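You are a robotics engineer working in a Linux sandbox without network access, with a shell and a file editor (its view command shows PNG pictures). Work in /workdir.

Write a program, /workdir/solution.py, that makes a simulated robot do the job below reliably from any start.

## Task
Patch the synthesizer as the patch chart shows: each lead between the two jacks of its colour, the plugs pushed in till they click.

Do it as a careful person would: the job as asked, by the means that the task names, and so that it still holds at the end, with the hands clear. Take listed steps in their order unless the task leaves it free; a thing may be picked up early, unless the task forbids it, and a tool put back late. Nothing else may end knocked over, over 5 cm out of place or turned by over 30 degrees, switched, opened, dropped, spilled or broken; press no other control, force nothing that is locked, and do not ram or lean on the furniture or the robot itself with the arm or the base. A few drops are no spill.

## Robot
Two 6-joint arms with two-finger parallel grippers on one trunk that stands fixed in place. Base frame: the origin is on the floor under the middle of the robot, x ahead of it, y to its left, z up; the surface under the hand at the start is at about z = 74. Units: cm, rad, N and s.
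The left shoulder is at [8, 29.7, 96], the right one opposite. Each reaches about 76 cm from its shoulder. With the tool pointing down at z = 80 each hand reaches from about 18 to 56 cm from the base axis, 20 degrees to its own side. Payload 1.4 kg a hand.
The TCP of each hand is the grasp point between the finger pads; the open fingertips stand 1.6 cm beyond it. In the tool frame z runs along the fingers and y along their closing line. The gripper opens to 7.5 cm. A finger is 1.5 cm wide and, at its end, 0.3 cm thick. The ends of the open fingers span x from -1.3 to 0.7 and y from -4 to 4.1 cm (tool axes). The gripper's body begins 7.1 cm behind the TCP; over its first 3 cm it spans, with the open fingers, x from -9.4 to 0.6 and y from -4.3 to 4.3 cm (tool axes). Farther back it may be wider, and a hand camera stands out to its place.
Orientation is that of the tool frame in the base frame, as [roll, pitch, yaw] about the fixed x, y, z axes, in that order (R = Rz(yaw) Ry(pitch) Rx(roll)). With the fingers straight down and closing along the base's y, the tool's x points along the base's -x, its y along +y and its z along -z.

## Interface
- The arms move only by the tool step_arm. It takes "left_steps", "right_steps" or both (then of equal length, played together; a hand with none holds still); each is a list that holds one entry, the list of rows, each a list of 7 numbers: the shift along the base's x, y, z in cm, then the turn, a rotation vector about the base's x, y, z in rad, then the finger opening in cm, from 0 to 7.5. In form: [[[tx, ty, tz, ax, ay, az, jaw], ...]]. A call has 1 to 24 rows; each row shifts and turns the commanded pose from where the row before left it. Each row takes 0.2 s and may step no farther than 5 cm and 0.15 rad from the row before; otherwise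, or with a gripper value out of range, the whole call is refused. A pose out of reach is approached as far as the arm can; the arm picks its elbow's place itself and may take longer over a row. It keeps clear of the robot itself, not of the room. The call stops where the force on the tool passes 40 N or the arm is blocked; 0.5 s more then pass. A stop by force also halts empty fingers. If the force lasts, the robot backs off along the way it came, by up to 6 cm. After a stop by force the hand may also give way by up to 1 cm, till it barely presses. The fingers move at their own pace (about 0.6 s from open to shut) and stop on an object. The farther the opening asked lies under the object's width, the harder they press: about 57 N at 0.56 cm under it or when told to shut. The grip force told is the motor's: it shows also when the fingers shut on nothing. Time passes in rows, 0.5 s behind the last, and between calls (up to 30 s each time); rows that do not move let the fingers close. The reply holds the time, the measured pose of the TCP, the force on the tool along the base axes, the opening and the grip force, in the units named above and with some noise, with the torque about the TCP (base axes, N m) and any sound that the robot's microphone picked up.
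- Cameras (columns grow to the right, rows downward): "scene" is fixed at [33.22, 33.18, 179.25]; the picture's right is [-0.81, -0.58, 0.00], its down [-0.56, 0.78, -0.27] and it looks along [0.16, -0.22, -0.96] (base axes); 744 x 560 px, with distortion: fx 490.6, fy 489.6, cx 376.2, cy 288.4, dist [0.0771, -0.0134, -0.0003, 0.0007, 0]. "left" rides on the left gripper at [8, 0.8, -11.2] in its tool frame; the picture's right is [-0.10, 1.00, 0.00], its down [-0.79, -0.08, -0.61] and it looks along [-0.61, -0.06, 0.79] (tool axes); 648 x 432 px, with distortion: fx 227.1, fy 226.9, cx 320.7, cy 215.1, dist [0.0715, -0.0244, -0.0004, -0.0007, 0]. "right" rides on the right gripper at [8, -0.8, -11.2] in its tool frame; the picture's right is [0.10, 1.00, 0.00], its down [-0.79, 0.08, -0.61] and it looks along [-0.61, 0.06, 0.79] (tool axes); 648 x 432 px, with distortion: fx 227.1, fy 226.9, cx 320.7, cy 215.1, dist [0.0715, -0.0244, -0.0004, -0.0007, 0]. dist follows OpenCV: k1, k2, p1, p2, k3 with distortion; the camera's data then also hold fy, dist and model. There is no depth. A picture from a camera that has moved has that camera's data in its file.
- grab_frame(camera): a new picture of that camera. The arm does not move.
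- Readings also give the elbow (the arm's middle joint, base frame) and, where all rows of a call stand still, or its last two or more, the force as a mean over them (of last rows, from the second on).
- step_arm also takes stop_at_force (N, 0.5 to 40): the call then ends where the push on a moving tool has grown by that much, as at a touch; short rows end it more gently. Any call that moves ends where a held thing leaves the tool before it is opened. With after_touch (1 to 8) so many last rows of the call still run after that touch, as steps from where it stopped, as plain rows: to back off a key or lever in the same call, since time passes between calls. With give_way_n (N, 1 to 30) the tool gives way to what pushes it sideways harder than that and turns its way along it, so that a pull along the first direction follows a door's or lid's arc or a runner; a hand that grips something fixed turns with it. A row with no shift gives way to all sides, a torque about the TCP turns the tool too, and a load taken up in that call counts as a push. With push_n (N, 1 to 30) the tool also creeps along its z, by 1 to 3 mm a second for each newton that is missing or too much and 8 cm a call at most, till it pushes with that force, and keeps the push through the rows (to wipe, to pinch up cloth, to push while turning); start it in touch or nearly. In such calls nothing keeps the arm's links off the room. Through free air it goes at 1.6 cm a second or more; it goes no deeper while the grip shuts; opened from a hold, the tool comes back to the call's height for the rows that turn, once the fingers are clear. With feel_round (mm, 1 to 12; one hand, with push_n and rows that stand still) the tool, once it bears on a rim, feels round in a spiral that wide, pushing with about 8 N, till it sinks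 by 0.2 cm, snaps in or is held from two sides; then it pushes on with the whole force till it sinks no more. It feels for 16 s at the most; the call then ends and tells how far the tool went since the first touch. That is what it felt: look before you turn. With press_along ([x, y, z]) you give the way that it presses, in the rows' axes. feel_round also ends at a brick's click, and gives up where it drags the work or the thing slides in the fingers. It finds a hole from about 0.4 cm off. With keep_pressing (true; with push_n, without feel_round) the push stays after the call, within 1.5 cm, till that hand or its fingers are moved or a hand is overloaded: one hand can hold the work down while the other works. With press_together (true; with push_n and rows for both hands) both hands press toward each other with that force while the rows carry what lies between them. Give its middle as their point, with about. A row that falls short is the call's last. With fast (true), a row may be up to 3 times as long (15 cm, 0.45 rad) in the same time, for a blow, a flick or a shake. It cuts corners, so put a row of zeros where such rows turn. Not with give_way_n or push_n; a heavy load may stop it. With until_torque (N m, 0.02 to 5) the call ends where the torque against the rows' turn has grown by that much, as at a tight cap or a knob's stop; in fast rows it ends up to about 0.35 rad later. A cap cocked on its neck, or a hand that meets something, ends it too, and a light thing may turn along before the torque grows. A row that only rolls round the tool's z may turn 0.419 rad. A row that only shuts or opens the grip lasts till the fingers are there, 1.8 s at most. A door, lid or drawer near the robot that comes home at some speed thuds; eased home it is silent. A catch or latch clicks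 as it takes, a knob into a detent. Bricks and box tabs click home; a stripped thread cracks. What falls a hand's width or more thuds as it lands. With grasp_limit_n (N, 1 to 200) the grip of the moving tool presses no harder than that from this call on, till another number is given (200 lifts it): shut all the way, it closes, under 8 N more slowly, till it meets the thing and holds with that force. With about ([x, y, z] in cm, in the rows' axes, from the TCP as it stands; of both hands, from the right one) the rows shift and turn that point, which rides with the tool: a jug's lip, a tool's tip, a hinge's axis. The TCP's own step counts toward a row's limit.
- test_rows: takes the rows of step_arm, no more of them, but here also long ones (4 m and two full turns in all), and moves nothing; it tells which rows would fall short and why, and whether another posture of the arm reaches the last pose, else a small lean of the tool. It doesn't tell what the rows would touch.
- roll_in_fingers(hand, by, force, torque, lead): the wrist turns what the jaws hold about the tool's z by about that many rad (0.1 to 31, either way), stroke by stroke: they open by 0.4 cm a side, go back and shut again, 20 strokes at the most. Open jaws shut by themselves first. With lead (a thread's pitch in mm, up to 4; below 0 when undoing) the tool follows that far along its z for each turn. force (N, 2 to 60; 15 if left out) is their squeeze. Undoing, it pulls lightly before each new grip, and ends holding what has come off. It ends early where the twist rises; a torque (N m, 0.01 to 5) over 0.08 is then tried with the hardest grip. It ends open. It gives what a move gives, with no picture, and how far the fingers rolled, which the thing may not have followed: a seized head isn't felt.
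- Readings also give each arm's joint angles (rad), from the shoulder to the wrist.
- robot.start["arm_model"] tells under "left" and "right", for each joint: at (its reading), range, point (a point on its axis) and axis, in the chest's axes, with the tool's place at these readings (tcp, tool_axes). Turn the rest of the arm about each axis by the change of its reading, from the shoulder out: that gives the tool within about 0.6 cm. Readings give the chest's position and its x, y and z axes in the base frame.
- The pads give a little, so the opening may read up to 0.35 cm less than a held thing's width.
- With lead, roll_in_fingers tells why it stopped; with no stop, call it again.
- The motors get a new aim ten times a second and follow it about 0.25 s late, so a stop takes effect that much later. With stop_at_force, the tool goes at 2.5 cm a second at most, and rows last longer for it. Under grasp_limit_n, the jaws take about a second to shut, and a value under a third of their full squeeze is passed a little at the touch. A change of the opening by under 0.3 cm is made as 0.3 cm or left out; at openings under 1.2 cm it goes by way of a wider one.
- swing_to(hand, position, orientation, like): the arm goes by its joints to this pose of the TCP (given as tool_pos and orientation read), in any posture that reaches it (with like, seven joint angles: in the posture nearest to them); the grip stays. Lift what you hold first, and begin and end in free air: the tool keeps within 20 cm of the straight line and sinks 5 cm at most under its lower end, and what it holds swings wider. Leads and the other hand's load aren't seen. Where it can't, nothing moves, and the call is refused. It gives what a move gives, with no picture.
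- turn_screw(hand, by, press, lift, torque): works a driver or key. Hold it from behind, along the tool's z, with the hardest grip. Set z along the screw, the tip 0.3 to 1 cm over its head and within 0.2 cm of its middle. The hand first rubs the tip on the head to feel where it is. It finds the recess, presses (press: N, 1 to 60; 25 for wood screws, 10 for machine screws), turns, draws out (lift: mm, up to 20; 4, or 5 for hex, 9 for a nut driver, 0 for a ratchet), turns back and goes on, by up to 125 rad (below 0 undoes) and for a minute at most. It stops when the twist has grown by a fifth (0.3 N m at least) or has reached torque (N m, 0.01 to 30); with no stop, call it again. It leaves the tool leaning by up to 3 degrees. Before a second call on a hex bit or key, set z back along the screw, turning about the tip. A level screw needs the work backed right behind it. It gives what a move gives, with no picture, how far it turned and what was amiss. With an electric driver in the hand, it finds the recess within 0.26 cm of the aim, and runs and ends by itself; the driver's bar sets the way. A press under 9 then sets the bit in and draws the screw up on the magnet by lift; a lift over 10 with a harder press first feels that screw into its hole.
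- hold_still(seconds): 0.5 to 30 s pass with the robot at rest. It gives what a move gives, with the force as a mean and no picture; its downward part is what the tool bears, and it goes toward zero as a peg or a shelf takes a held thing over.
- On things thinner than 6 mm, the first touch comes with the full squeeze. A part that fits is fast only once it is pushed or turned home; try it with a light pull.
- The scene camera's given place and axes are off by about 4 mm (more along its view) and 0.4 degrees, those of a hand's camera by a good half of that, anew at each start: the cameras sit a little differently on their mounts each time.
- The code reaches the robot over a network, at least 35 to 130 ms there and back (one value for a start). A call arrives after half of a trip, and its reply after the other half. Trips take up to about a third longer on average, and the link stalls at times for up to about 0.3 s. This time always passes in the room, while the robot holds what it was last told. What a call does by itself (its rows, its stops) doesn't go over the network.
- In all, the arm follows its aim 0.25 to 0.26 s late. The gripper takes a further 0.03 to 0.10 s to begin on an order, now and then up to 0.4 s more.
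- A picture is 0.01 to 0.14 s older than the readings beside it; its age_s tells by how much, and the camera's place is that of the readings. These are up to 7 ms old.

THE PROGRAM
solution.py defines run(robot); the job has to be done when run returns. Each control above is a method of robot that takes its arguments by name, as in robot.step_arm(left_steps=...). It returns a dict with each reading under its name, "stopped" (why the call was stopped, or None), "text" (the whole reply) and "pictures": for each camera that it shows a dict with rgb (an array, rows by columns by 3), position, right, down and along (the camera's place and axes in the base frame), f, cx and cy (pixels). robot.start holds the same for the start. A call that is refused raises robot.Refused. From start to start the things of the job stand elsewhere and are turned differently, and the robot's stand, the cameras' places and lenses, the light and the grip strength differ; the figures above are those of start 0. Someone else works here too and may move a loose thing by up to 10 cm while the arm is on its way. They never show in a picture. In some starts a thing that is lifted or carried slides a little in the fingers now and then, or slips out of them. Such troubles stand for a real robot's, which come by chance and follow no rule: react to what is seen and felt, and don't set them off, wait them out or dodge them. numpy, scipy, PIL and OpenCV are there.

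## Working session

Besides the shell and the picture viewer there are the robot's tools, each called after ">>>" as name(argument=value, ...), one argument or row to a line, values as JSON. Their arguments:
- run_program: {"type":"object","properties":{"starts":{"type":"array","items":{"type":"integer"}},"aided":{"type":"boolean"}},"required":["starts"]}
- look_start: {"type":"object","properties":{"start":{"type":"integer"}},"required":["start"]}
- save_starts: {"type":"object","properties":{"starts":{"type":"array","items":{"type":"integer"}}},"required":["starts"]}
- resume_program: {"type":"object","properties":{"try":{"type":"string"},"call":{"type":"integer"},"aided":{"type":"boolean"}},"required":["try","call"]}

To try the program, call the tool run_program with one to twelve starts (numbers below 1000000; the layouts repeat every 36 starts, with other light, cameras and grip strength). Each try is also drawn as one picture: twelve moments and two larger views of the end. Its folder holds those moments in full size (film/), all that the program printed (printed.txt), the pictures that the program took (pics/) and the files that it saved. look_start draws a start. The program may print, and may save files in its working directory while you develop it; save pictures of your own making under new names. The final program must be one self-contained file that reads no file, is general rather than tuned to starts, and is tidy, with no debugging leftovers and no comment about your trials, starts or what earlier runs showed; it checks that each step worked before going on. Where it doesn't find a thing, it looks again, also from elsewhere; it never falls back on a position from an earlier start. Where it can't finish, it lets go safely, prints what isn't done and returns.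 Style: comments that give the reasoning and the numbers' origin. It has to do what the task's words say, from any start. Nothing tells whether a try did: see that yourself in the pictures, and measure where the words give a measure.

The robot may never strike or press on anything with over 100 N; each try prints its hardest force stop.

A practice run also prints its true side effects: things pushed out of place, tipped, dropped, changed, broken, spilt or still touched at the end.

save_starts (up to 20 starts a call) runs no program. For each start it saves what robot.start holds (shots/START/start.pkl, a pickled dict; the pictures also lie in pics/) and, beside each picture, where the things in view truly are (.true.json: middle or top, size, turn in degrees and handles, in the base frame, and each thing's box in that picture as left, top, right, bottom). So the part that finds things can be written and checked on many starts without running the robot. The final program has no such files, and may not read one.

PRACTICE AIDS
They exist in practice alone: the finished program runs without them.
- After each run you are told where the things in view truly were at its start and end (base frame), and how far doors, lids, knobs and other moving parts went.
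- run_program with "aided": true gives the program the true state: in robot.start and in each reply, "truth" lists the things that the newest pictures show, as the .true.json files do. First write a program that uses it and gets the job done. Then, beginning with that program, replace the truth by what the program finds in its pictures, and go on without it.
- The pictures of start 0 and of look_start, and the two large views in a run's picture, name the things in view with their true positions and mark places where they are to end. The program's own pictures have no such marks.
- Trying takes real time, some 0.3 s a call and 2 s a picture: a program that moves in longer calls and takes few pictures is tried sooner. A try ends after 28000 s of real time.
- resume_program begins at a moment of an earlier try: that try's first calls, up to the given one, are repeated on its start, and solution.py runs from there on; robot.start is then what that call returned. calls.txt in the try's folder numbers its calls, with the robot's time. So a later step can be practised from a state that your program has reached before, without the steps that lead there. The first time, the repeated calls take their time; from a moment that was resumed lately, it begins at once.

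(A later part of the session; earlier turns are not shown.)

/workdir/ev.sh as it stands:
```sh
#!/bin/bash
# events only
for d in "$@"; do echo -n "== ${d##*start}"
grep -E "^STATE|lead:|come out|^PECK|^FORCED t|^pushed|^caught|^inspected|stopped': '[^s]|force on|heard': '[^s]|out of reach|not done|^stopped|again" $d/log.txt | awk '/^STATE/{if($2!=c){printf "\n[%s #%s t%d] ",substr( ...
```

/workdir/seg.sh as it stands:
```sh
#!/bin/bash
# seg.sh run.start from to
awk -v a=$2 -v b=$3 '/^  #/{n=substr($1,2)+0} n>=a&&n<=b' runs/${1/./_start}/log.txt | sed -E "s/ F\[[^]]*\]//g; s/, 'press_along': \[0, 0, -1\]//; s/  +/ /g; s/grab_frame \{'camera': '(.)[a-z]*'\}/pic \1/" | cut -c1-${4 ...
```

>>> run_program(
  starts=[65,66,67,68,69,70,71,72,73,74,75,76],
)

```text
start 65: the program ran to its end; ended at 1413 s after 886 calls; force stops 0; side effects: none; picture: runs/034_start65/film.png
truly, at the start (base frame, cm): red patch lead middle [50.7, -36.4, 74.3]; red plug middle [51.5, -26.3, 74.7], turned -116.0 degrees; red plug middle [55.5, -27.5, 74.7], turned -39.0 degrees; yellow patch lead middle [36.2, 15.8, 74.3]; yellow plug middle [32.0, 6.5, 74.7], turned -59.0 degrees; yellow plug middle [36.1, 5.6, 74.7], turned -163.0 degrees; green patch lead middle [65.6, -39.0, 74.3]; green plug middle [61.6, -29.7, 74.7], turned -18.0 degrees; green plug middle [65.7, -28.8, 74.7], turned -61.0 degrees; blue patch lead middle [36.8, 25.3, 74.3]; blue plug middle [32.2, 16.0, 74.7], turned -48.0 degrees; blue plug middle [37.6, 15.2, 74.7], turned 28.0 degrees; pink patch lead middle [43.2, -40.6, 74.3]; pink plug middle [41.7, -30.7, 74.7], turned -17.0 degrees; pink plug middle [45.9, -31.1, 74.7], turned -85.0 degrees; purple patch lead middle [47.8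, 29.9, 74.3]
truly, at the end (base frame, cm): red patch lead middle [48.4, -1.1, 82.7]; red plug middle [53.3, 5.1, 79.8], turned -69.0 degrees; red plug middle [45.2, 0.8, 79.8], turned -161.0 degrees; yellow patch lead middle [50.0, -3.6, 83.4]; yellow plug middle [49.3, 5.2, 79.8], turned -84.0 degrees; yellow plug middle [53.0, -8.1, 79.8], turned -26.0 degrees; green patch lead middle [43.2, -1.0, 82.5]; green plug middle [45.1, -3.5, 79.8], turned -172.0 degrees; green plug middle [45.3, 5.2, 79.8], turned 30.0 degrees; blue patch lead middle [48.7, -7.2, 81.9]; blue plug middle [49.0, -12.4, 79.8], turned -50.0 degrees; blue plug middle [49.2, 0.8, 79.8], turned -132.0 degrees; pink patch lead middle [49.9, -2.3, 83.7]; pink plug middle [53.1, -3.7, 79.8], turned -175.0 degrees; pink plug middle [53.2, 0.7, 79.8], turned -20.0 degrees; purple patch lead middle [49.5, -7.0, 86.4]
done 1412.7 4193 16 16

start 66: the program ran to its end; ended at 1380 s after 906 calls; force stops 0; side effects: none; picture: runs/034_start66/film.png
truly, at the start (base frame, cm): red patch lead middle [40.0, -43.3, 74.3]; red plug middle [40.9, -33.1, 74.7], turned -141.0 degrees; red plug middle [44.9, -34.4, 74.7], turned -41.0 degrees; yellow patch lead middle [30.2, 10.0, 74.3]; yellow plug middle [24.6, 1.5, 74.7], turned -53.0 degrees; yellow plug middle [28.6, 0.0, 74.7], turned -124.0 degrees; green patch lead middle [59.6, -44.4, 74.3]; green plug middle [54.6, -35.5, 74.7], turned -12.0 degrees; green plug middle [58.6, -34.2, 74.7], turned -55.0 degrees; blue patch lead middle [28.9, 23.4, 74.3]; blue plug middle [24.0, 14.5, 74.7], turned -95.0 degrees; blue plug middle [28.0, 13.3, 74.7], turned -38.0 degrees; pink patch lead middle [32.3, -38.7, 74.3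]; pink plug middle [31.7, -28.5, 74.7], turned -38.0 degrees; pink plug middle [35.9, -29.2, 74.7], turned -33.0 degrees; purple patch lead middle [44.6, 21.5, 74.3]
truly, at the end (base frame, cm): red patch lead middle [42.3, -4.6, 82.4]; red plug middle [45.7, 1.6, 79.8], turned -42.0 degrees; red plug middle [38.2, -3.7, 79.8], turned -155.0 degrees; yellow patch lead middle [42.9, -5.0, 82.0]; yellow plug middle [47.1, -11.6, 79.8], turned 113.0 degrees; yellow plug middle [41.7, 1.1, 79.8], turned 75.0 degrees; green patch lead middle [36.0, -6.1, 81.5]; green plug middle [38.7, -8.0, 79.8], turned 18.0 degrees; green plug middle [37.8, 0.7, 79.8], turned -162.0 degrees; blue patch lead middle [41.6, -11.7, 81.9]; blue plug middle [42.2, -3.2, 79.8], turned -106.0 degrees; blue plug middle [43.6, -16.4, 79.8], turned -9.0 degrees; pink patch lead middle [44.6, -8.7, 82.4]; pink plug middle [46.2, -2.8, 79.8], turned -47.0 degrees; pink plug middle [46.7, -7.2, 79.8], turned 146.0 degrees; purple patch lead middle [42.6, -11.9, 84.2]
done 1380.0 4623 16 16

start 67: the program ran to its end; ended at 1293 s after 834 calls; force stops 0; side effects: none; picture: runs/034_start67/film.png
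truly, at the start (base frame, cm): red patch lead middle [45.0, -32.3, 74.3]; red plug middle [42.5, -22.4, 74.7], turned -109.0 degrees; red plug middle [46.7, -22.3, 74.7], turned -34.0 degrees; yellow patch lead middle [23.0, 18.4, 74.3]; yellow plug middle [26.2, 8.8, 74.7], turned -7.0 degrees; yellow plug middle [29.9, 10.9, 74.7], turned -92.0 degrees; green patch lead middle [52.9, -35.4, 74.3]; green plug middle [53.5, -25.3, 74.7], turned -43.0 degrees; green plug middle [57.6, -26.4, 74.7], turned -101.0 degrees; blue patch lead middle [28.4, 32.9, 74.3]; blue plug middle [24.3, 23.7, 74.7], turned -27.0 degrees; blue plug middle [28.4, 22.8, 74.7], turned -48.0 degrees; pink patch lead middle [37.9, -33.0, 74.3]; pink plug middle [33.4, -23.8, 74.7], turned -13.0 degrees; pink plug middle [37.5, -22.8, 74.7], turned -20.0 degrees; purple patch lead middle [38.9, 33.3, 74.3]
truly, at the end (base frame, cm): red patch lead middle [44.1, 2.9, 82.7]; red plug middle [48.5, 9.0, 79.8], turned -38.0 degrees; red plug middle [40.4, 4.9, 79.8], turned -168.0 degrees; yellow patch lead middle [45.6, 4.5, 81.6]; yellow plug middle [44.5, 9.2, 79.8], turned -172.0 degrees; yellow plug middle [48.1, -4.1, 79.8], turned -9.0 degrees; green patch lead middle [40.6, 1.6, 82.0]; green plug middle [40.5, 9.3, 79.8], turned -55.0 degrees; green plug middle [40.2, 0.5, 79.8], turned -167.0 degrees; blue patch lead middle [43.2, -0.3, 82.9]; blue plug middle [43.9, -8.4, 79.8], turned -142.0 degrees; blue plug middle [44.4, 4.8, 79.8], turned -24.0 degrees; pink patch lead middle [46.0, -1.2, 83.7]; pink plug middle [48.4, 4.6, 79.9], turned -40.0 degrees; pink plug middle [48.2, 0.3, 79.9], turned 154.0 degrees; purple patch lead middle [46.7, -0.4, 84.5]
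done 1292.4 3896 16 16

start 68: the program ran to its end; ended at 1359 s after 873 calls; force stops 0; side effects: none; picture: runs/034_start68/film.png
truly, at the start (base frame, cm): red patch lead middle [44.7, -43.5, 74.3]; red plug middle [41.5, -33.7, 74.7], turned -74.0 degrees; red plug middle [45.7, -33.5, 74.7], turned -9.0 degrees; yellow patch lead middle [36.0, 24.6, 74.3]; yellow plug middle [33.3, 14.8, 74.7], turned -28.0 degrees; yellow plug middle [37.5, 14.5, 74.7], turned -84.0 degrees; green patch lead middle [52.8, -43.2, 74.3]; green plug middle [54.6, -33.2, 74.7], turned -50.0 degrees; green plug middle [58.5, -34.8, 74.7], turned -93.0 degrees; blue patch lead middle [26.7, 20.5, 74.3]; blue plug middle [24.9, 10.5, 74.7], turned -77.0 degrees; blue plug middle [29.1, 10.6, 74.7], turned -20.0 degrees; pink patch lead middle [33.5, -41.8, 74.3]; pink plug middle [31.6, -31.8, 74.7], turned -30.0 degrees; pink plug middle [35.8, -31.9, 74.7], turned -26.0 degrees; purple patch lead middle [43.9, 22.4, 74.3]
truly, at the end (base frame, cm): red patch lead middle [34.2, -2.9, 82.5]; red plug middle [33.0, -3.4, 79.8], turned -158.0 degrees; red plug middle [41.6, -0.2, 79.8], turned 24.0 degrees; yellow patch lead middle [37.4, -5.3, 82.0]; yellow plug middle [37.6, 0.4, 79.8], turned -19.0 degrees; yellow plug middle [39.8, -13.3, 79.8], turned 141.0 degrees; green patch lead middle [30.6, -4.8, 82.2]; green plug middle [32.4, -7.8, 79.8], turned -163.0 degrees; green plug middle [33.6, 0.9, 79.8], turned 24.0 degrees; blue patch lead middle [36.8, -8.6, 82.5]; blue plug middle [37.0, -4.0, 79.8], turned 165.0 degrees; blue plug middle [35.2, -17.1, 79.8], turned -28.0 degrees; pink patch lead middle [37.6, -8.4, 82.7]; pink plug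 middle [40.4, -8.9, 79.8], turned 162.0 degrees; pink plug middle [41.0, -4.5, 79.8], turned 32.0 degrees; purple patch lead middle [37.5, -10.1, 82.9]
done 1358.6 4190 16 16

start 69: the program ran to its end; ended at 1281 s after 824 calls; force stops 0; side effects: none; picture: runs/034_start69/film.png
truly, at the start (base frame, cm): red patch lead middle [45.8, -50.1, 74.3]; red plug middle [46.9, -39.9, 74.7], turned -140.0 degrees; red plug middle [50.9, -41.3, 74.7], turned -43.0 degrees; yellow patch lead middle [43.1, 18.8, 74.3]; yellow plug middle [37.8, 10.1, 74.7], turned -31.0 degrees; yellow plug middle [41.9, 8.7, 74.7], turned 176.0 degrees; green patch lead middle [64.4, -48.9, 74.3]; green plug middle [61.3, -39.2, 74.7], turned -23.0 degrees; green plug middle [65.5, -38.8, 74.7], turned -66.0 degrees; blue patch lead middle [29.9, 15.1, 74.3]; blue plug middle [26.5, 5.5, 74.7], turned -86.0 degrees; blue plug middle [30.7, 5.0, 74.7], turned -29.0 degrees; pink patch lead middle [38.9, -46.4, 74.3]; pink plug middle [37.2, -36.4, 74.7], turned -35.0 degrees; pink plug middle [41.4, -36.6, 74.7], turned -38.0 degrees; purple patch lead middle [46.4, 18.2, 74.5]
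truly, at the end (base frame, cm): red patch lead middle [49.1, -8.4, 82.6]; red plug middle [46.1, -7.4, 79.9], turned -170.0 degrees; red plug middle [54.4, -3.7, 79.8], turned 8.0 degrees; yellow patch lead middle [50.5, -12.0, 82.9]; yellow plug middle [50.5, -3.4, 79.8], turned -85.0 degrees; yellow plug middle [53.4, -16.8, 79.8], turned -34.0 degrees; green patch lead middle [43.5, -9.2, 81.9]; green plug middle [45.8, -11.8, 79.8], turned -22.0 degrees; green plug middle [46.5, -3.0, 79.8], turned -164.0 degrees; blue patch lead middle [48.6, -15.8, 82.2]; blue plug middle [50.1, -7.7, 79.8], turned -87.0 degrees; blue plug middle [49.1, -20.9, 79.8], turned -59.0 degrees; pink patch lead middle [50.1, -11.1, 84.8]; pink plug middle [53.8, -12.4, 79.8], turned 179.0 degrees; pink plug middle [54.1, -8.0, 79.8], turned 16.0 degrees; purple patch lead middle [48.1, -16.9, 83.6]
done 1280.9 3631 16 16

start 70: the program ran to its end; ended at 1299 s after 874 calls; force stops 0; side effects: none; picture: runs/034_start70/film.png
truly, at the start (base frame, cm): red patch lead middle [54.7, -50.8, 75.1]; red plug middle [51.3, -41.3, 74.7], turned -165.0 degrees; red plug middle [55.5, -40.7, 74.7], turned -99.0 degrees; yellow patch lead middle [44.2, 13.8, 74.4]; yellow plug middle [43.6, 3.9, 74.7], turned 130.0 degrees; yellow plug middle [47.2, 4.0, 74.7], turned -168.0 degrees; green patch lead middle [59.2, -48.2, 74.3]; green plug middle [62.9, -38.8, 74.7], turned -62.0 degrees; green plug middle [66.4, -41.1, 74.7], turned -108.0 degrees; blue patch lead middle [39.4, 12.0, 74.5]; blue plug middle [33.8, 3.5, 74.7], turned 157.0 degrees; blue plug middle [37.6, 2.0, 74.7], turned 160.0 degrees; pink patch lead middle [44.7, -50.1, 74.3]; pink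 plug middle [42.6, -40.2, 74.7], turned -14.0 degrees; pink plug middle [46.8, -40.2, 74.7], turned -16.0 degrees; purple patch lead middle [54.4, 16.1, 74.3]
truly, at the end (base frame, cm): red patch lead middle [48.3, -10.6, 82.3]; red plug middle [45.5, -10.1, 79.9], turned -172.0 degrees; red plug middle [53.5, -5.7, 79.8], turned 11.0 degrees; yellow patch lead middle [52.7, -13.9, 83.7]; yellow plug middle [53.5, -18.9, 79.8], turned -65.0 degrees; yellow plug middle [49.5, -5.7, 79.8], turned -116.0 degrees; green patch lead middle [42.3, -11.4, 83.7]; green plug middle [45.5, -5.8, 79.8], turned 172.0 degrees; green plug middle [45.5, -14.5, 79.8], turned -43.0 degrees; blue patch lead middle [49.4, -18.5, 82.1]; blue plug middle [49.5, -23.3, 79.8], turned -52.0 degrees; blue plug middle [49.5, -10.1, 79.8], turned -164.0 degrees; pink patch lead middle [49.9, -13.7, 84.9]; pink plug middle [53.5, -14.5, 79.8], turned 166.0 degrees; pink plug middle [53.5, -10.1, 79.8], turned 19.0 degrees; purple patch lead middle [47.6, -20.0, 84.4]
done 1299.1 3781 16 16

start 71: the program ran to its end; ended at 1270 s after 788 calls; force stops 0; side effects: none; picture: runs/034_start71/film.png
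truly, at the start (base frame, cm): red patch lead middle [50.7, -27.3, 74.3]; red plug middle [47.2, -17.7, 74.7], turned -116.0 degrees; red plug middle [51.4, -17.1, 74.7], turned -16.0 degrees; yellow patch lead middle [43.4, 38.1, 74.3]; yellow plug middle [38.1, 29.4, 74.7], turned -44.0 degrees; yellow plug middle [42.0, 28.0, 74.7], turned -100.0 degrees; green patch lead middle [58.8, -22.2, 74.3]; green plug middle [58.4, -12.0, 74.7], turned -39.0 degrees; green plug middle [62.5, -12.7, 74.7], turned -82.0 degrees; blue patch lead middle [29.7, 36.2, 74.3]; blue plug middle [27.3, 26.4, 74.7], turned -80.0 degrees; blue plug middle [31.5, 26.2, 74.7], turned -24.0 degrees; pink patch lead middle [37.5, -26.7, 74.3]; pink plug middle [38.3, -16.6, 74.7], turned -44.0 degrees; pink plug middle [42.3, -17.8, 74.7], turned -40.0 degrees; purple patch lead middle [49.9, 37.1, 74.3]
truly, at the end (base frame, cm): red patch lead middle [38.1, 17.4, 83.5]; red plug middle [44.6, 16.6, 79.8], turned -48.0 degrees; red plug middle [36.7, 11.9, 79.8], turned 133.0 degrees; yellow patch lead middle [41.0, 10.7, 82.2]; yellow plug middle [40.6, 16.4, 79.8], turned 2.0 degrees; yellow plug middle [45.0, 3.3, 79.8], turned 130.0 degrees; green patch lead middle [34.3, 10.2, 81.3]; green plug middle [36.9, 7.5, 79.8], turned -172.0 degrees; green plug middle [36.6, 16.3, 79.8], turned 16.0 degrees; blue patch lead middle [39.5, 7.3, 82.6]; blue plug middle [40.7, 12.0, 79.8], turned 7.0 degrees; blue plug middle [41.2, -1.2, 79.8], turned 148.0 degrees; pink patch lead middle [41.7, 6.2, 84.1]; pink plug middle [44.9, 7.8, 79.8], turned 7.0 degrees; pink plug middle [44.7, 12.1, 79.8], turned -174.0 degrees; purple patch lead middle [40.6, 5.1, 83.2]
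done 1269.7 3661 16 16

start 72: the program ran to its end; ended at 1304 s after 829 calls; force stops 0; side effects: none; picture: runs/034_start72/film.png
truly, at the start (base frame, cm): red patch lead middle [48.6, -35.2, 74.3]; red plug middle [45.8, -26.0, 74.7], turned -27.0 degrees; red plug middle [50.0, -25.7, 74.7], turned -56.0 degrees; yellow patch lead middle [42.4, 32.2, 74.3]; yellow plug middle [38.0, 23.0, 74.7], turned -39.0 degrees; yellow plug middle [42.0, 22.0, 74.7], turned -95.0 degrees; green patch lead middle [67.8, -30.3, 74.3]; green plug middle [63.2, -21.2, 74.7], turned -14.0 degrees; green plug middle [67.3, -20.1, 74.7], turned -57.0 degrees; blue patch lead middle [27.7, 27.2, 74.3]; blue plug middle [26.3, 17.2, 74.7], turned -74.0 degrees; blue plug middle [30.5, 17.5, 74.7], turned -17.0 degrees; pink patch lead middle [39.9, -32.0, 74.3]; pink plug middle [37.7, -22.1, 74.7], turned -26.0 degrees; pink plug middle [41.9, -22.1, 74.7], turned -30.0 degrees; purple patch lead middle [48.9, 34.4, 74.3]
truly, at the end (base frame, cm): red patch lead middle [46.3, 11.6, 82.6]; red plug middle [52.6, 10.5, 79.8], turned -31.0 degrees; red plug middle [44.1, 7.2, 79.8], turned 104.0 degrees; yellow patch lead middle [49.4, 5.5, 81.8]; yellow plug middle [50.9, -2.6, 79.8], turned -144.0 degrees; yellow plug middle [48.7, 11.0, 79.8], turned -16.0 degrees; green patch lead middle [40.9, 5.8, 82.2]; green plug middle [43.5, 2.8, 79.8], turned -177.0 degrees; green plug middle [44.7, 11.6, 79.8], turned 37.0 degrees; blue patch lead middle [44.3, 0.9, 83.7]; blue plug middle [46.3, -6.4, 79.8], turned 18.0 degrees; blue plug middle [48.1, 6.6, 79.8], turned 150.0 degrees; pink patch lead middle [49.1, 2.1, 82.4]; pink plug middle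 [51.5, 1.7, 79.8], turned 146.0 degrees; pink plug middle [52.0, 6.1, 79.8], turned 24.0 degrees; purple patch lead middle [46.2, -0.4, 84.5]
done 1303.5 4018 16 16

start 73: the program ran to its end; ended at 1234 s after 828 calls; force stops 0; side effects: none; picture: runs/034_start73/film.png
truly, at the start (base frame, cm): red patch lead middle [43.4, -50.8, 74.4]; red plug middle [42.9, -41.2, 74.7], turned -57.0 degrees; red plug middle [47.1, -41.1, 74.7], turned -19.0 degrees; yellow patch lead middle [34.8, 15.8, 74.3]; yellow plug middle [32.2, 5.9, 74.7], turned 2.0 degrees; yellow plug middle [36.5, 5.9, 74.7], turned -171.0 degrees; green patch lead middle [55.6, -51.0, 74.3]; green plug middle [52.7, -41.3, 74.7], turned -24.0 degrees; green plug middle [56.8, -40.9, 74.7], turned -67.0 degrees; blue patch lead middle [31.5, 3.6, 74.3]; blue plug middle [25.4, -4.5, 74.7], turned -82.0 degrees; blue plug middle [29.1, -6.3, 74.7], turned -46.0 degrees; pink patch lead middle [37.0, -50.6, 74.3]; pink plug middle [33.3, -41.1, 74.7], turned -17.0 degrees; pink plug middle [37.4, -40.5, 74.7], turned -18.0 degrees; purple patch lead middle [46.5, 16.5, 74.3]
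truly, at the end (base frame, cm): red patch lead middle [41.1, -11.0, 82.7]; red plug middle [46.0, -5.9, 79.8], turned -139.0 degrees; red plug middle [37.9, -10.2, 79.8], turned -98.0 degrees; yellow patch lead middle [42.6, -14.8, 82.9]; yellow plug middle [42.0, -5.9, 79.8], turned -67.0 degrees; yellow plug middle [45.8, -19.1, 79.8], turned -43.0 degrees; green patch lead middle [34.1, -10.0, 84.6]; green plug middle [38.0, -5.8, 79.8], turned 173.0 degrees; green plug middle [37.9, -14.6, 79.8], turned 2.0 degrees; blue patch lead middle [42.6, -18.3, 82.2]; blue plug middle [41.7, -23.4, 79.8], turned -57.0 degrees; blue plug middle [42.0, -10.2, 79.8], turned -133.0 degrees; pink patch lead middle [42.4, -14.0, 84.7]; pink plug middle [45.9, -14.7, 79.8], turned -179.0 degrees; pink plug middle [45.9, -10.3, 79.8], turned 29.0 degrees; purple patch lead middle [42.0, -17.8, 83.0]
done 1233.8 3533 16 16

start 74: the program ran to its end; ended at 1283 s after 858 calls; force stops 0; side effects: none; picture: runs/034_start74/film.png
truly, at the start (base frame, cm): red patch lead middle [47.5, -32.6, 74.3]; red plug middle [45.0, -22.8, 74.7], turned -121.0 degrees; red plug middle [49.2, -22.6, 74.7], turned -22.0 degrees; yellow patch lead middle [38.9, 29.7, 74.3]; yellow plug middle [37.0, 19.7, 74.7], turned -23.0 degrees; yellow plug middle [41.2, 19.8, 74.7], turned -79.0 degrees; green patch lead middle [55.4, -31.0, 74.3]; green plug middle [53.0, -21.1, 74.7], turned -28.0 degrees; green plug middle [57.2, -20.9, 74.7], turned -71.0 degrees; blue patch lead middle [28.4, 32.6, 74.3]; blue plug middle [26.3, 22.7, 74.7], turned -78.0 degrees; blue plug middle [30.5, 22.7, 74.7], turned -21.0 degrees; pink patch lead middle [37.2, -32.0,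 74.3]; pink plug middle [36.7, -21.9, 74.7], turned -38.0 degrees; pink plug middle [40.9, -22.6, 74.7], turned -33.0 degrees; purple patch lead middle [48.6, 31.5, 74.3]
truly, at the end (base frame, cm): red patch lead middle [40.2, 4.9, 82.3]; red plug middle [37.3, 5.3, 79.8], turned -151.0 degrees; red plug middle [45.2, 9.9, 79.8], turned 25.0 degrees; yellow patch lead middle [42.1, 4.2, 82.1]; yellow plug middle [41.2, 9.8, 79.8], turned -14.0 degrees; yellow plug middle [45.4, -3.3, 79.8], turned 152.0 degrees; green patch lead middle [35.1, 3.5, 82.3]; green plug middle [37.3, 0.9, 79.8], turned -139.0 degrees; green plug middle [37.2, 9.7, 79.8], turned 32.0 degrees; blue patch lead middle [41.1, 0.0, 82.8]; blue plug middle [41.5, -7.8, 79.8], turned -130.0 degrees; blue plug middle [41.2, 5.4, 79.8], turned -16.0 degrees; pink patch lead middle [42.4, 1.0, 83.1]; pink plug middle [45.4, 1.1, 79.8], turned 177.0 degrees; pink plug middle [45.2, 5.5, 79.8], turned 11.0 degrees; purple patch lead middle [41.4, -2.0, 82.8]
done 1283.0 4026 16 16

start 75: the program ran to its end; ended at 1235 s after 814 calls; force stops 0; side effects: none; picture: runs/034_start75/film.png
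truly, at the start (base frame, cm): red patch lead middle [50.2, -32.3, 74.4]; red plug middle [47.8, -22.2, 74.7], turned -175.0 degrees; red plug middle [51.6, -22.5, 74.7], turned 177.0 degrees; yellow patch lead middle [40.2, 33.7, 74.3]; yellow plug middle [38.9, 23.6, 74.7], turned -21.0 degrees; yellow plug middle [43.0, 23.9, 74.7], turned -76.0 degrees; green patch lead middle [55.4, -32.4, 74.6]; green plug middle [56.3, -22.5, 74.7], turned 164.0 degrees; green plug middle [60.3, -23.2, 74.7], turned 164.0 degrees; blue patch lead middle [33.4, 27.5, 74.3]; blue plug middle [31.0, 17.6, 74.7], turned -80.0 degrees; blue plug middle [35.2, 17.5, 74.7], turned -23.0 degrees; pink patch lead middle [40.9, -32.3, 74.3]; pink plug middle [38.4, -22.5, 74.7], turned -28.0 degrees; pink plug middle [42.6, -22.3, 74.7], turned -23.0 degrees; purple patch lead middle [50.4, 35.0, 74.3]
truly, at the end (base frame, cm): red patch lead middle [43.6, 10.9, 84.5]; red plug middle [42.1, 4.7, 79.8], turned -6.0 degrees; red plug middle [49.6, 9.8, 79.8], turned 79.0 degrees; yellow patch lead middle [46.2, 3.9, 82.6]; yellow plug middle [45.6, 9.4, 79.8], turned -3.0 degrees; yellow plug middle [50.9, -3.3, 79.8], turned 162.0 degrees; green patch lead middle [40.0, 2.7, 82.3]; green plug middle [42.5, 0.3, 79.8], turned -156.0 degrees; green plug middle [41.7, 9.0, 79.8], turned 19.0 degrees; blue patch lead middle [44.9, -0.2, 82.7]; blue plug middle [46.1, 5.1, 79.8], turned -15.0 degrees; blue plug middle [47.4, -8.1, 79.8], turned 162.0 degrees; pink patch lead middle [47.0, 1.4, 84.4]; pink plug middle [50.5, 1.1, 79.8], turned -169.0 degrees; pink plug middle [50.1, 5.5, 79.8], turned -9.0 degrees; purple patch lead middle [48.3, -6.4, 83.2]
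done 1235.4 3609 16 16

start 76: the program ran to its end; ended at 1254 s after 784 calls; force stops 0; side effects: none; picture: runs/034_start76/film.png
truly, at the start (base frame, cm): red patch lead middle [48.6, -41.9, 75.1]; red plug middle [48.2, -32.0, 74.7], turned 10.0 degrees; red plug middle [51.9, -33.1, 74.7], turned -24.0 degrees; yellow patch lead middle [41.2, 27.4, 74.3]; yellow plug middle [38.3, 17.6, 74.7], turned -30.0 degrees; yellow plug middle [42.5, 17.2, 74.7], turned -85.0 degrees; green patch lead middle [66.1, -29.5, 74.3]; green plug middle [62.3, -20.0, 74.7], turned -19.0 degrees; green plug middle [66.4, -19.3, 74.7], turned -62.0 degrees; blue patch lead middle [30.0, 24.1, 74.3]; blue plug middle [29.1, 14.0, 74.7], turned -72.0 degrees; blue plug middle [33.3, 14.5, 74.7], turned -15.0 degrees; pink patch lead middle [40.8, -38.2, 74.3]; pink plug middle [37.6, -28.5, 74.7], turned -114.0 degrees; pink plug middle [41.9, -28.2, 74.7], turned -16.0 degrees; purple patch lead middle [50.5, 27.2, 74.3]
truly, at the end (base frame, cm): red patch lead middle [44.5, -0.4, 82.0]; red plug middle [40.0, 0.6, 79.8], turned 86.0 degrees; red plug middle [47.5, 5.8, 79.8], turned 80.0 degrees; yellow patch lead middle [45.3, 0.9, 82.1]; yellow plug middle [48.9, -7.4, 79.8], turned -124.0 degrees; yellow plug middle [43.5, 5.4, 79.9], turned -18.0 degrees; green patch lead middle [37.5, -1.4, 82.9]; green plug middle [40.5, -3.8, 79.8], turned -175.0 degrees; green plug middle [39.6, 5.0, 79.8], turned 22.0 degrees; blue patch lead middle [44.4, -3.4, 82.9]; blue plug middle [44.0, 1.0, 79.8], turned 172.0 degrees; blue plug middle [45.3, -12.1, 79.8], turned -12.0 degrees; pink patch lead middle [44.8, -2.0, 84.6]; pink plug middle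 [48.4, -3.0, 79.8], turned -167.0 degrees; pink plug middle [48.0, 1.4, 79.8], turned 32.0 degrees; purple patch lead middle [43.4, -9.7, 86.6]
done 1254.0 3557 16 16
```

```bash
cd /workdir; ./ev.sh runs/034_start* | grep -vE "^\[[a-z]+ #[0-9]+ t[0-9]+\] (p{1,3}S )*$" | cut -c1-420
```

```text
== 65
[pur #603 t971] pppp<#677 pushed again> ppppS 
== 66
[pur #602 t932] pp<#653 pushed again> pp<#653 pushed again> pS 
[pin #735 t1141] pS pppppppp<#811 pushed again> 
== 67
== 68
[red #239 t418] ppppS pS 
[whi #440 t706] <#480 white lead: the hanging plug is not to be seen> pS pp<#528 pushed again> 
[pur #639 t1006] <#666 purple lead: a move fell short (stopped in row 14 (left hand): the hel> pS ppppS 
[pin #750 t1159] pS pp<#826 pushed again> 
== 69
== 70
[gre #30 t57] <#30 green lead: the fingers missed the barrel> ppS pS 
[whi #434 t669] <#443 white lead: the hanging plug is not to be seen> pppS pS 
== 71
[whi #398 t637] pS pp<#472 pushed again> 
== 72
[blu #312 t504] <#321 blue lead: the hanging plug is not to be seen> pS ppS 
[whi #417 t661] pS pp<#490 pushed again> 
[pin #688 t1085] pS pppp<#763 pushed again> 
== 73
== 74
[whi #381 t583] ppppS pS 
[pur #585 t880] pS pp<#670 pushed again> 
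[pin #694 t1053] pS pppppppS 
== 75
== 76
```

View /workdir/runs/034_start66/film.png

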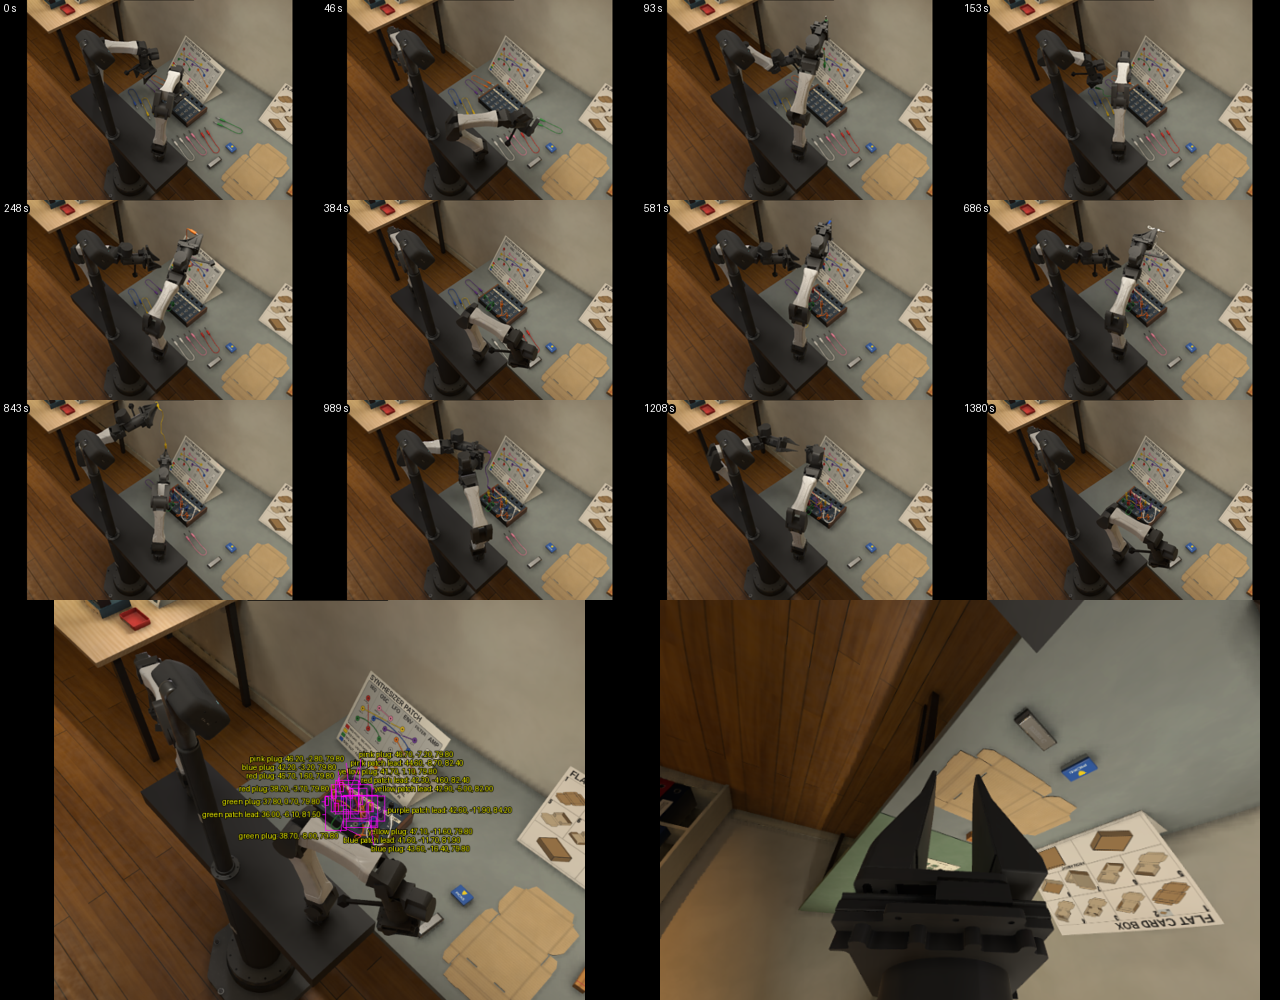

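```bash
cd /workdir && f() { ./seg.sh $1 $2 $3 230 | grep -vE "^ #[0-9]+ [0-9.]+ .*w[0-9.]+ *$|pic |^drift|^ends|^midline"; echo ------; }; f 034.68 639 700; f 034.68 480 500; f 034.70 443 470; f 034.72 321 345; f 034.70 30 50
```

```text
STATE purple 639 [('left', None), ('right', None)] t 1006.7 real 3020
synth [29, 30] 0.16
lying purple [(np.float64(1.06), array([46.66, 12.98, 74.7 ])), (np.float64(1.06), array([42.45, 13.06, 74.7 ]))]
lying purple [(np.float64(1.05), array([42.44, 12.93, 74.7 ])), (np.float64(0.99), array([46.48, 12.94, 74.7 ]))]
picked 1.17 [ 0.09 -0.05 1.13]
STATE purple 651 [('left', 'across'), ('right', None)] t 1027.3 real 3050
locate 1.16 [ 48.55 11.31 114.87] [-0.04 0.05 -1. ]
locate 0.93 [ 48.24 10.83 114.87] [-0.04 0.05 -1. ]
locate 0.94 [ 48.24 10.84 114.87] [-0.04 0.05 -1. ]
locate 0.93 [ 48.24 10.83 114.87] [-0.04 0.05 -1. ]
swing 0.007723603922259736
locate 0.94 [ 48.18 10.76 114.9 ] [-0.06 0.01 -1. ]
moved [-0.33 -0.14 -0.56] lean 117.0511041440299
caught 0.51
STATE purple 666 [('left', 'across'), ('right', 'pin')] t 1054.8 real 3119
 #667 1058.8 l:[33.27, 12.2, 110.09] w0.0 r:[43.71, 2.42, 120.75] w0.51 {'stopped': 'stopped in row 14 (left hand): the held thing left the tool; the commanded pose is now the measured one', 'stopped in row 14 (left hand)': 'the h
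purple lead: a move fell short (stopped in row 14 (left hand): the held thing left the tool; the commanded pose is now the measured one)
 #668 1060.4 l:[33.27, 12.2, 110.09] w0.0 r:[43.71, 2.42, 120.75] w0.51 {'seconds': 1.0} 
STATE purple 669 [('left', None), ('right', 'pin')] t 1061.6 real 3139
in holder 1.21 1 [-3.27 -0.59 2.7 ] [-3.84 0. 2.1 ] [ 0.88 -0.02 -0.47] [ 0.87 -0. -0.49]
in holder 1.13 1 [-3.65 -0. 2.78] [-3.84 0. 2.1 ] [ 0.88 -0.01 -0.48] [ 0.87 -0. -0.49]
taken 1.25 [2.21 0.05 4.64] [ 0.54 -0. 0.84] [2.21 0. 4.63]
STATE purple 678 [('left', 'barrel'), ('right', None)] t 1072.0 real 3170
locate 1.19 [ 47.01 7.24 115.36] [ 0.49 -0.5 -0.72]
locate 1.08 [ 46.74 6.91 115.36] [ 0.49 -0.5 -0.72]
locate 1.08 [ 46.73 6.93 115.36] [ 0.49 -0.5 -0.72]
locate 1.08 [ 46.73 6.96 115.36] [ 0.49 -0.5 -0.72]
swing 0.02853904107147387
locate 1.08 [ 46.68 6.81 115.35] [ 0.47 -0.51 -0.72]
moved [-0.19 -0.04 -0.5 ] lean 107.97857049034288
caught 0.51
STATE purple 690 [('left', 'barrel'), ('right', 'pin')] t 1087.9 real 3221
synth [9, 9]
 #700 1101.1 l:[39.23, -16.74, 82.83] w1.25 {'push_n': 10} 
------
STATE white 480 [('left', None), ('right', 'barrel')] t 771.6 real 2180
locate 0.54 [ 43.82 -13.02 109.29] [-0.3 -0.32 -0.9 ]
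locate 0.32 [ 43.35 -8.54 109.29] [-0.3 -0.32 -0.9 ]
white lead: the hanging plug is not to be seen
 #489 784.7 l:[42.0, -3.29, 106.04] w5.03 r:[48.42, -7.54, 143.32] w1.25 {'seconds': 1.0} 
STATE white 490 [('left', None), ('right', 'barrel')] t 785.7 real 2229
locate 0.71 [ 47.86 -7.74 114.25] [ 0.52 0.15 -0.84]
locate 0.93 [ 47.53 -8.3 114.25] [ 0.52 0.15 -0.84]
locate 0.93 [ 47.54 -8.17 114.25] [ 0.52 0.15 -0.84]
locate 0.93 [ 47.51 -8.26 114.25] [ 0.52 0.15 -0.84]
swing 0.07131154116841673
locate 0.96 [ 47.61 -8.02 114.16] [ 0.52 0.14 -0.84]
moved [-0.01 -0.32 0.22] lean 108.19483524592047
------
STATE white 443 [('left', None), ('right', 'across')] t 685.1 real 1900
locate 0.55 [ 43.64 -10.37 109.71] [-0.5 0.07 -0.86]
locate 0.5 [ 41.61 -5.22 109.71] [-0.5 0.07 -0.86]
locate 0.5 [ 41.67 -5.06 109.71] [-0.5 0.07 -0.86]
locate 0.5 [ 41.64 -5.09 109.71] [-0.5 0.07 -0.86]
swing 0.10000491245899427
locate 0.39 [ 43.69 -7.97 112.78] [-0.51 0.03 -0.86]
white lead: the hanging plug is not to be seen
 #456 708.6 l:[40.37, -4.74, 112.42] w4.99 r:[44.97, -14.09, 145.05] w1.25 {'seconds': 1.0} 
STATE white 457 [('left', None), ('right', 'across')] t 709.6 real 1956
locate 0.64 [ 47.51 -8.64 114.22] [-0.05 -0.06 -1. ]
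locate 0.93 [ 47.33 -8.35 114.22] [-0.05 -0.06 -1. ]
locate 0.94 [ 47.32 -8.37 114.22] [-0.05 -0.06 -1. ]
locate 0.94 [ 47.31 -8.25 114.22] [-0.05 -0.06 -1. ]
swing 0.07326330110530525
locate 0.91 [ 47.33 -8.46 114.47] [-0.06 -0.06 -1. ]
moved [-0.35 -0.01 -0.12] lean 117.28182358774455
caught 0.51
STATE white 470 [('left', 'pin'), ('right', 'across')] t 725.4 real 1997
------
STATE blue 321 [('left', 'across'), ('right', None)] t 523.4 real 1461
locate 1.15 [ 46.58 9.27 113.45] [ 0.06 -0. -1. ]
locate 1.03 [ 46.21 9.05 113.45] [ 0.06 -0. -1. ]
locate 0.63 [ 43.9 6.84 113.45] [ 0.06 -0. -1. ]
blue lead: the hanging plug is not to be seen
 #332 545.3 l:[41.75, 10.51, 149.78] w1.25 r:[47.13, -1.27, 115.03] w5.02 {'seconds': 1.0} 
STATE blue 333 [('left', 'across'), ('right', None)] t 546.3 real 1527
locate 1.12 [ 45.68 8.78 113.6 ] [ 0.04 -0.03 -1. ]
locate 0.97 [ 45.42 8.46 113.6 ] [ 0.04 -0.03 -1. ]
locate 0.97 [ 45.41 8.47 113.6 ] [ 0.04 -0.03 -1. ]
locate 0.97 [ 45.41 8.47 113.6 ] [ 0.04 -0.03 -1. ]
swing 0.001957586692890752
locate 0.89 [ 45.4 8.58 113.71] [ 0.04 -0.02 -1. ]
moved [-0.26 0.06 -0.25] lean 117.6186265837248
caught 0.49
STATE blue 345 [('left', 'across'), ('right', 'pin')] t 561.6 real 1564
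------
STATE green 30 [('left', None), ('right', None)] t 57.7 real 93
synth [47, 47] 0.09
lying green [(np.float64(1.02), array([ 64.25, -43.2 , 74.7 ])), (np.float64(1.0), array([ 60.83, -40.8 , 74.7 ]))]
lying green [(np.float64(1.09), array([ 61.96, -41.76, 74.7 ])), (np.float64(1.08), array([ 65.58, -44.43, 74.7 ])), (np.float64(0.68), array([ 61.25, -42.72, 74.7 ]))]
picked 0.0 [-0.13 -0.45 0.8 ]
green lead: the fingers missed the barrel
 #41 73.9 l:[12.12, 49.4, 100.03] w7.49 r:[64.81, -41.17, 76.36] w2.77 {'seconds': 1.0} 
STATE green 44 [('left', None), ('right', None)] t 78.1 real 131
synth [47, 47] 1.41
lying green [(np.float64(0.89), array([ 63.43, -42.41, 74.7 ]))]
------
```

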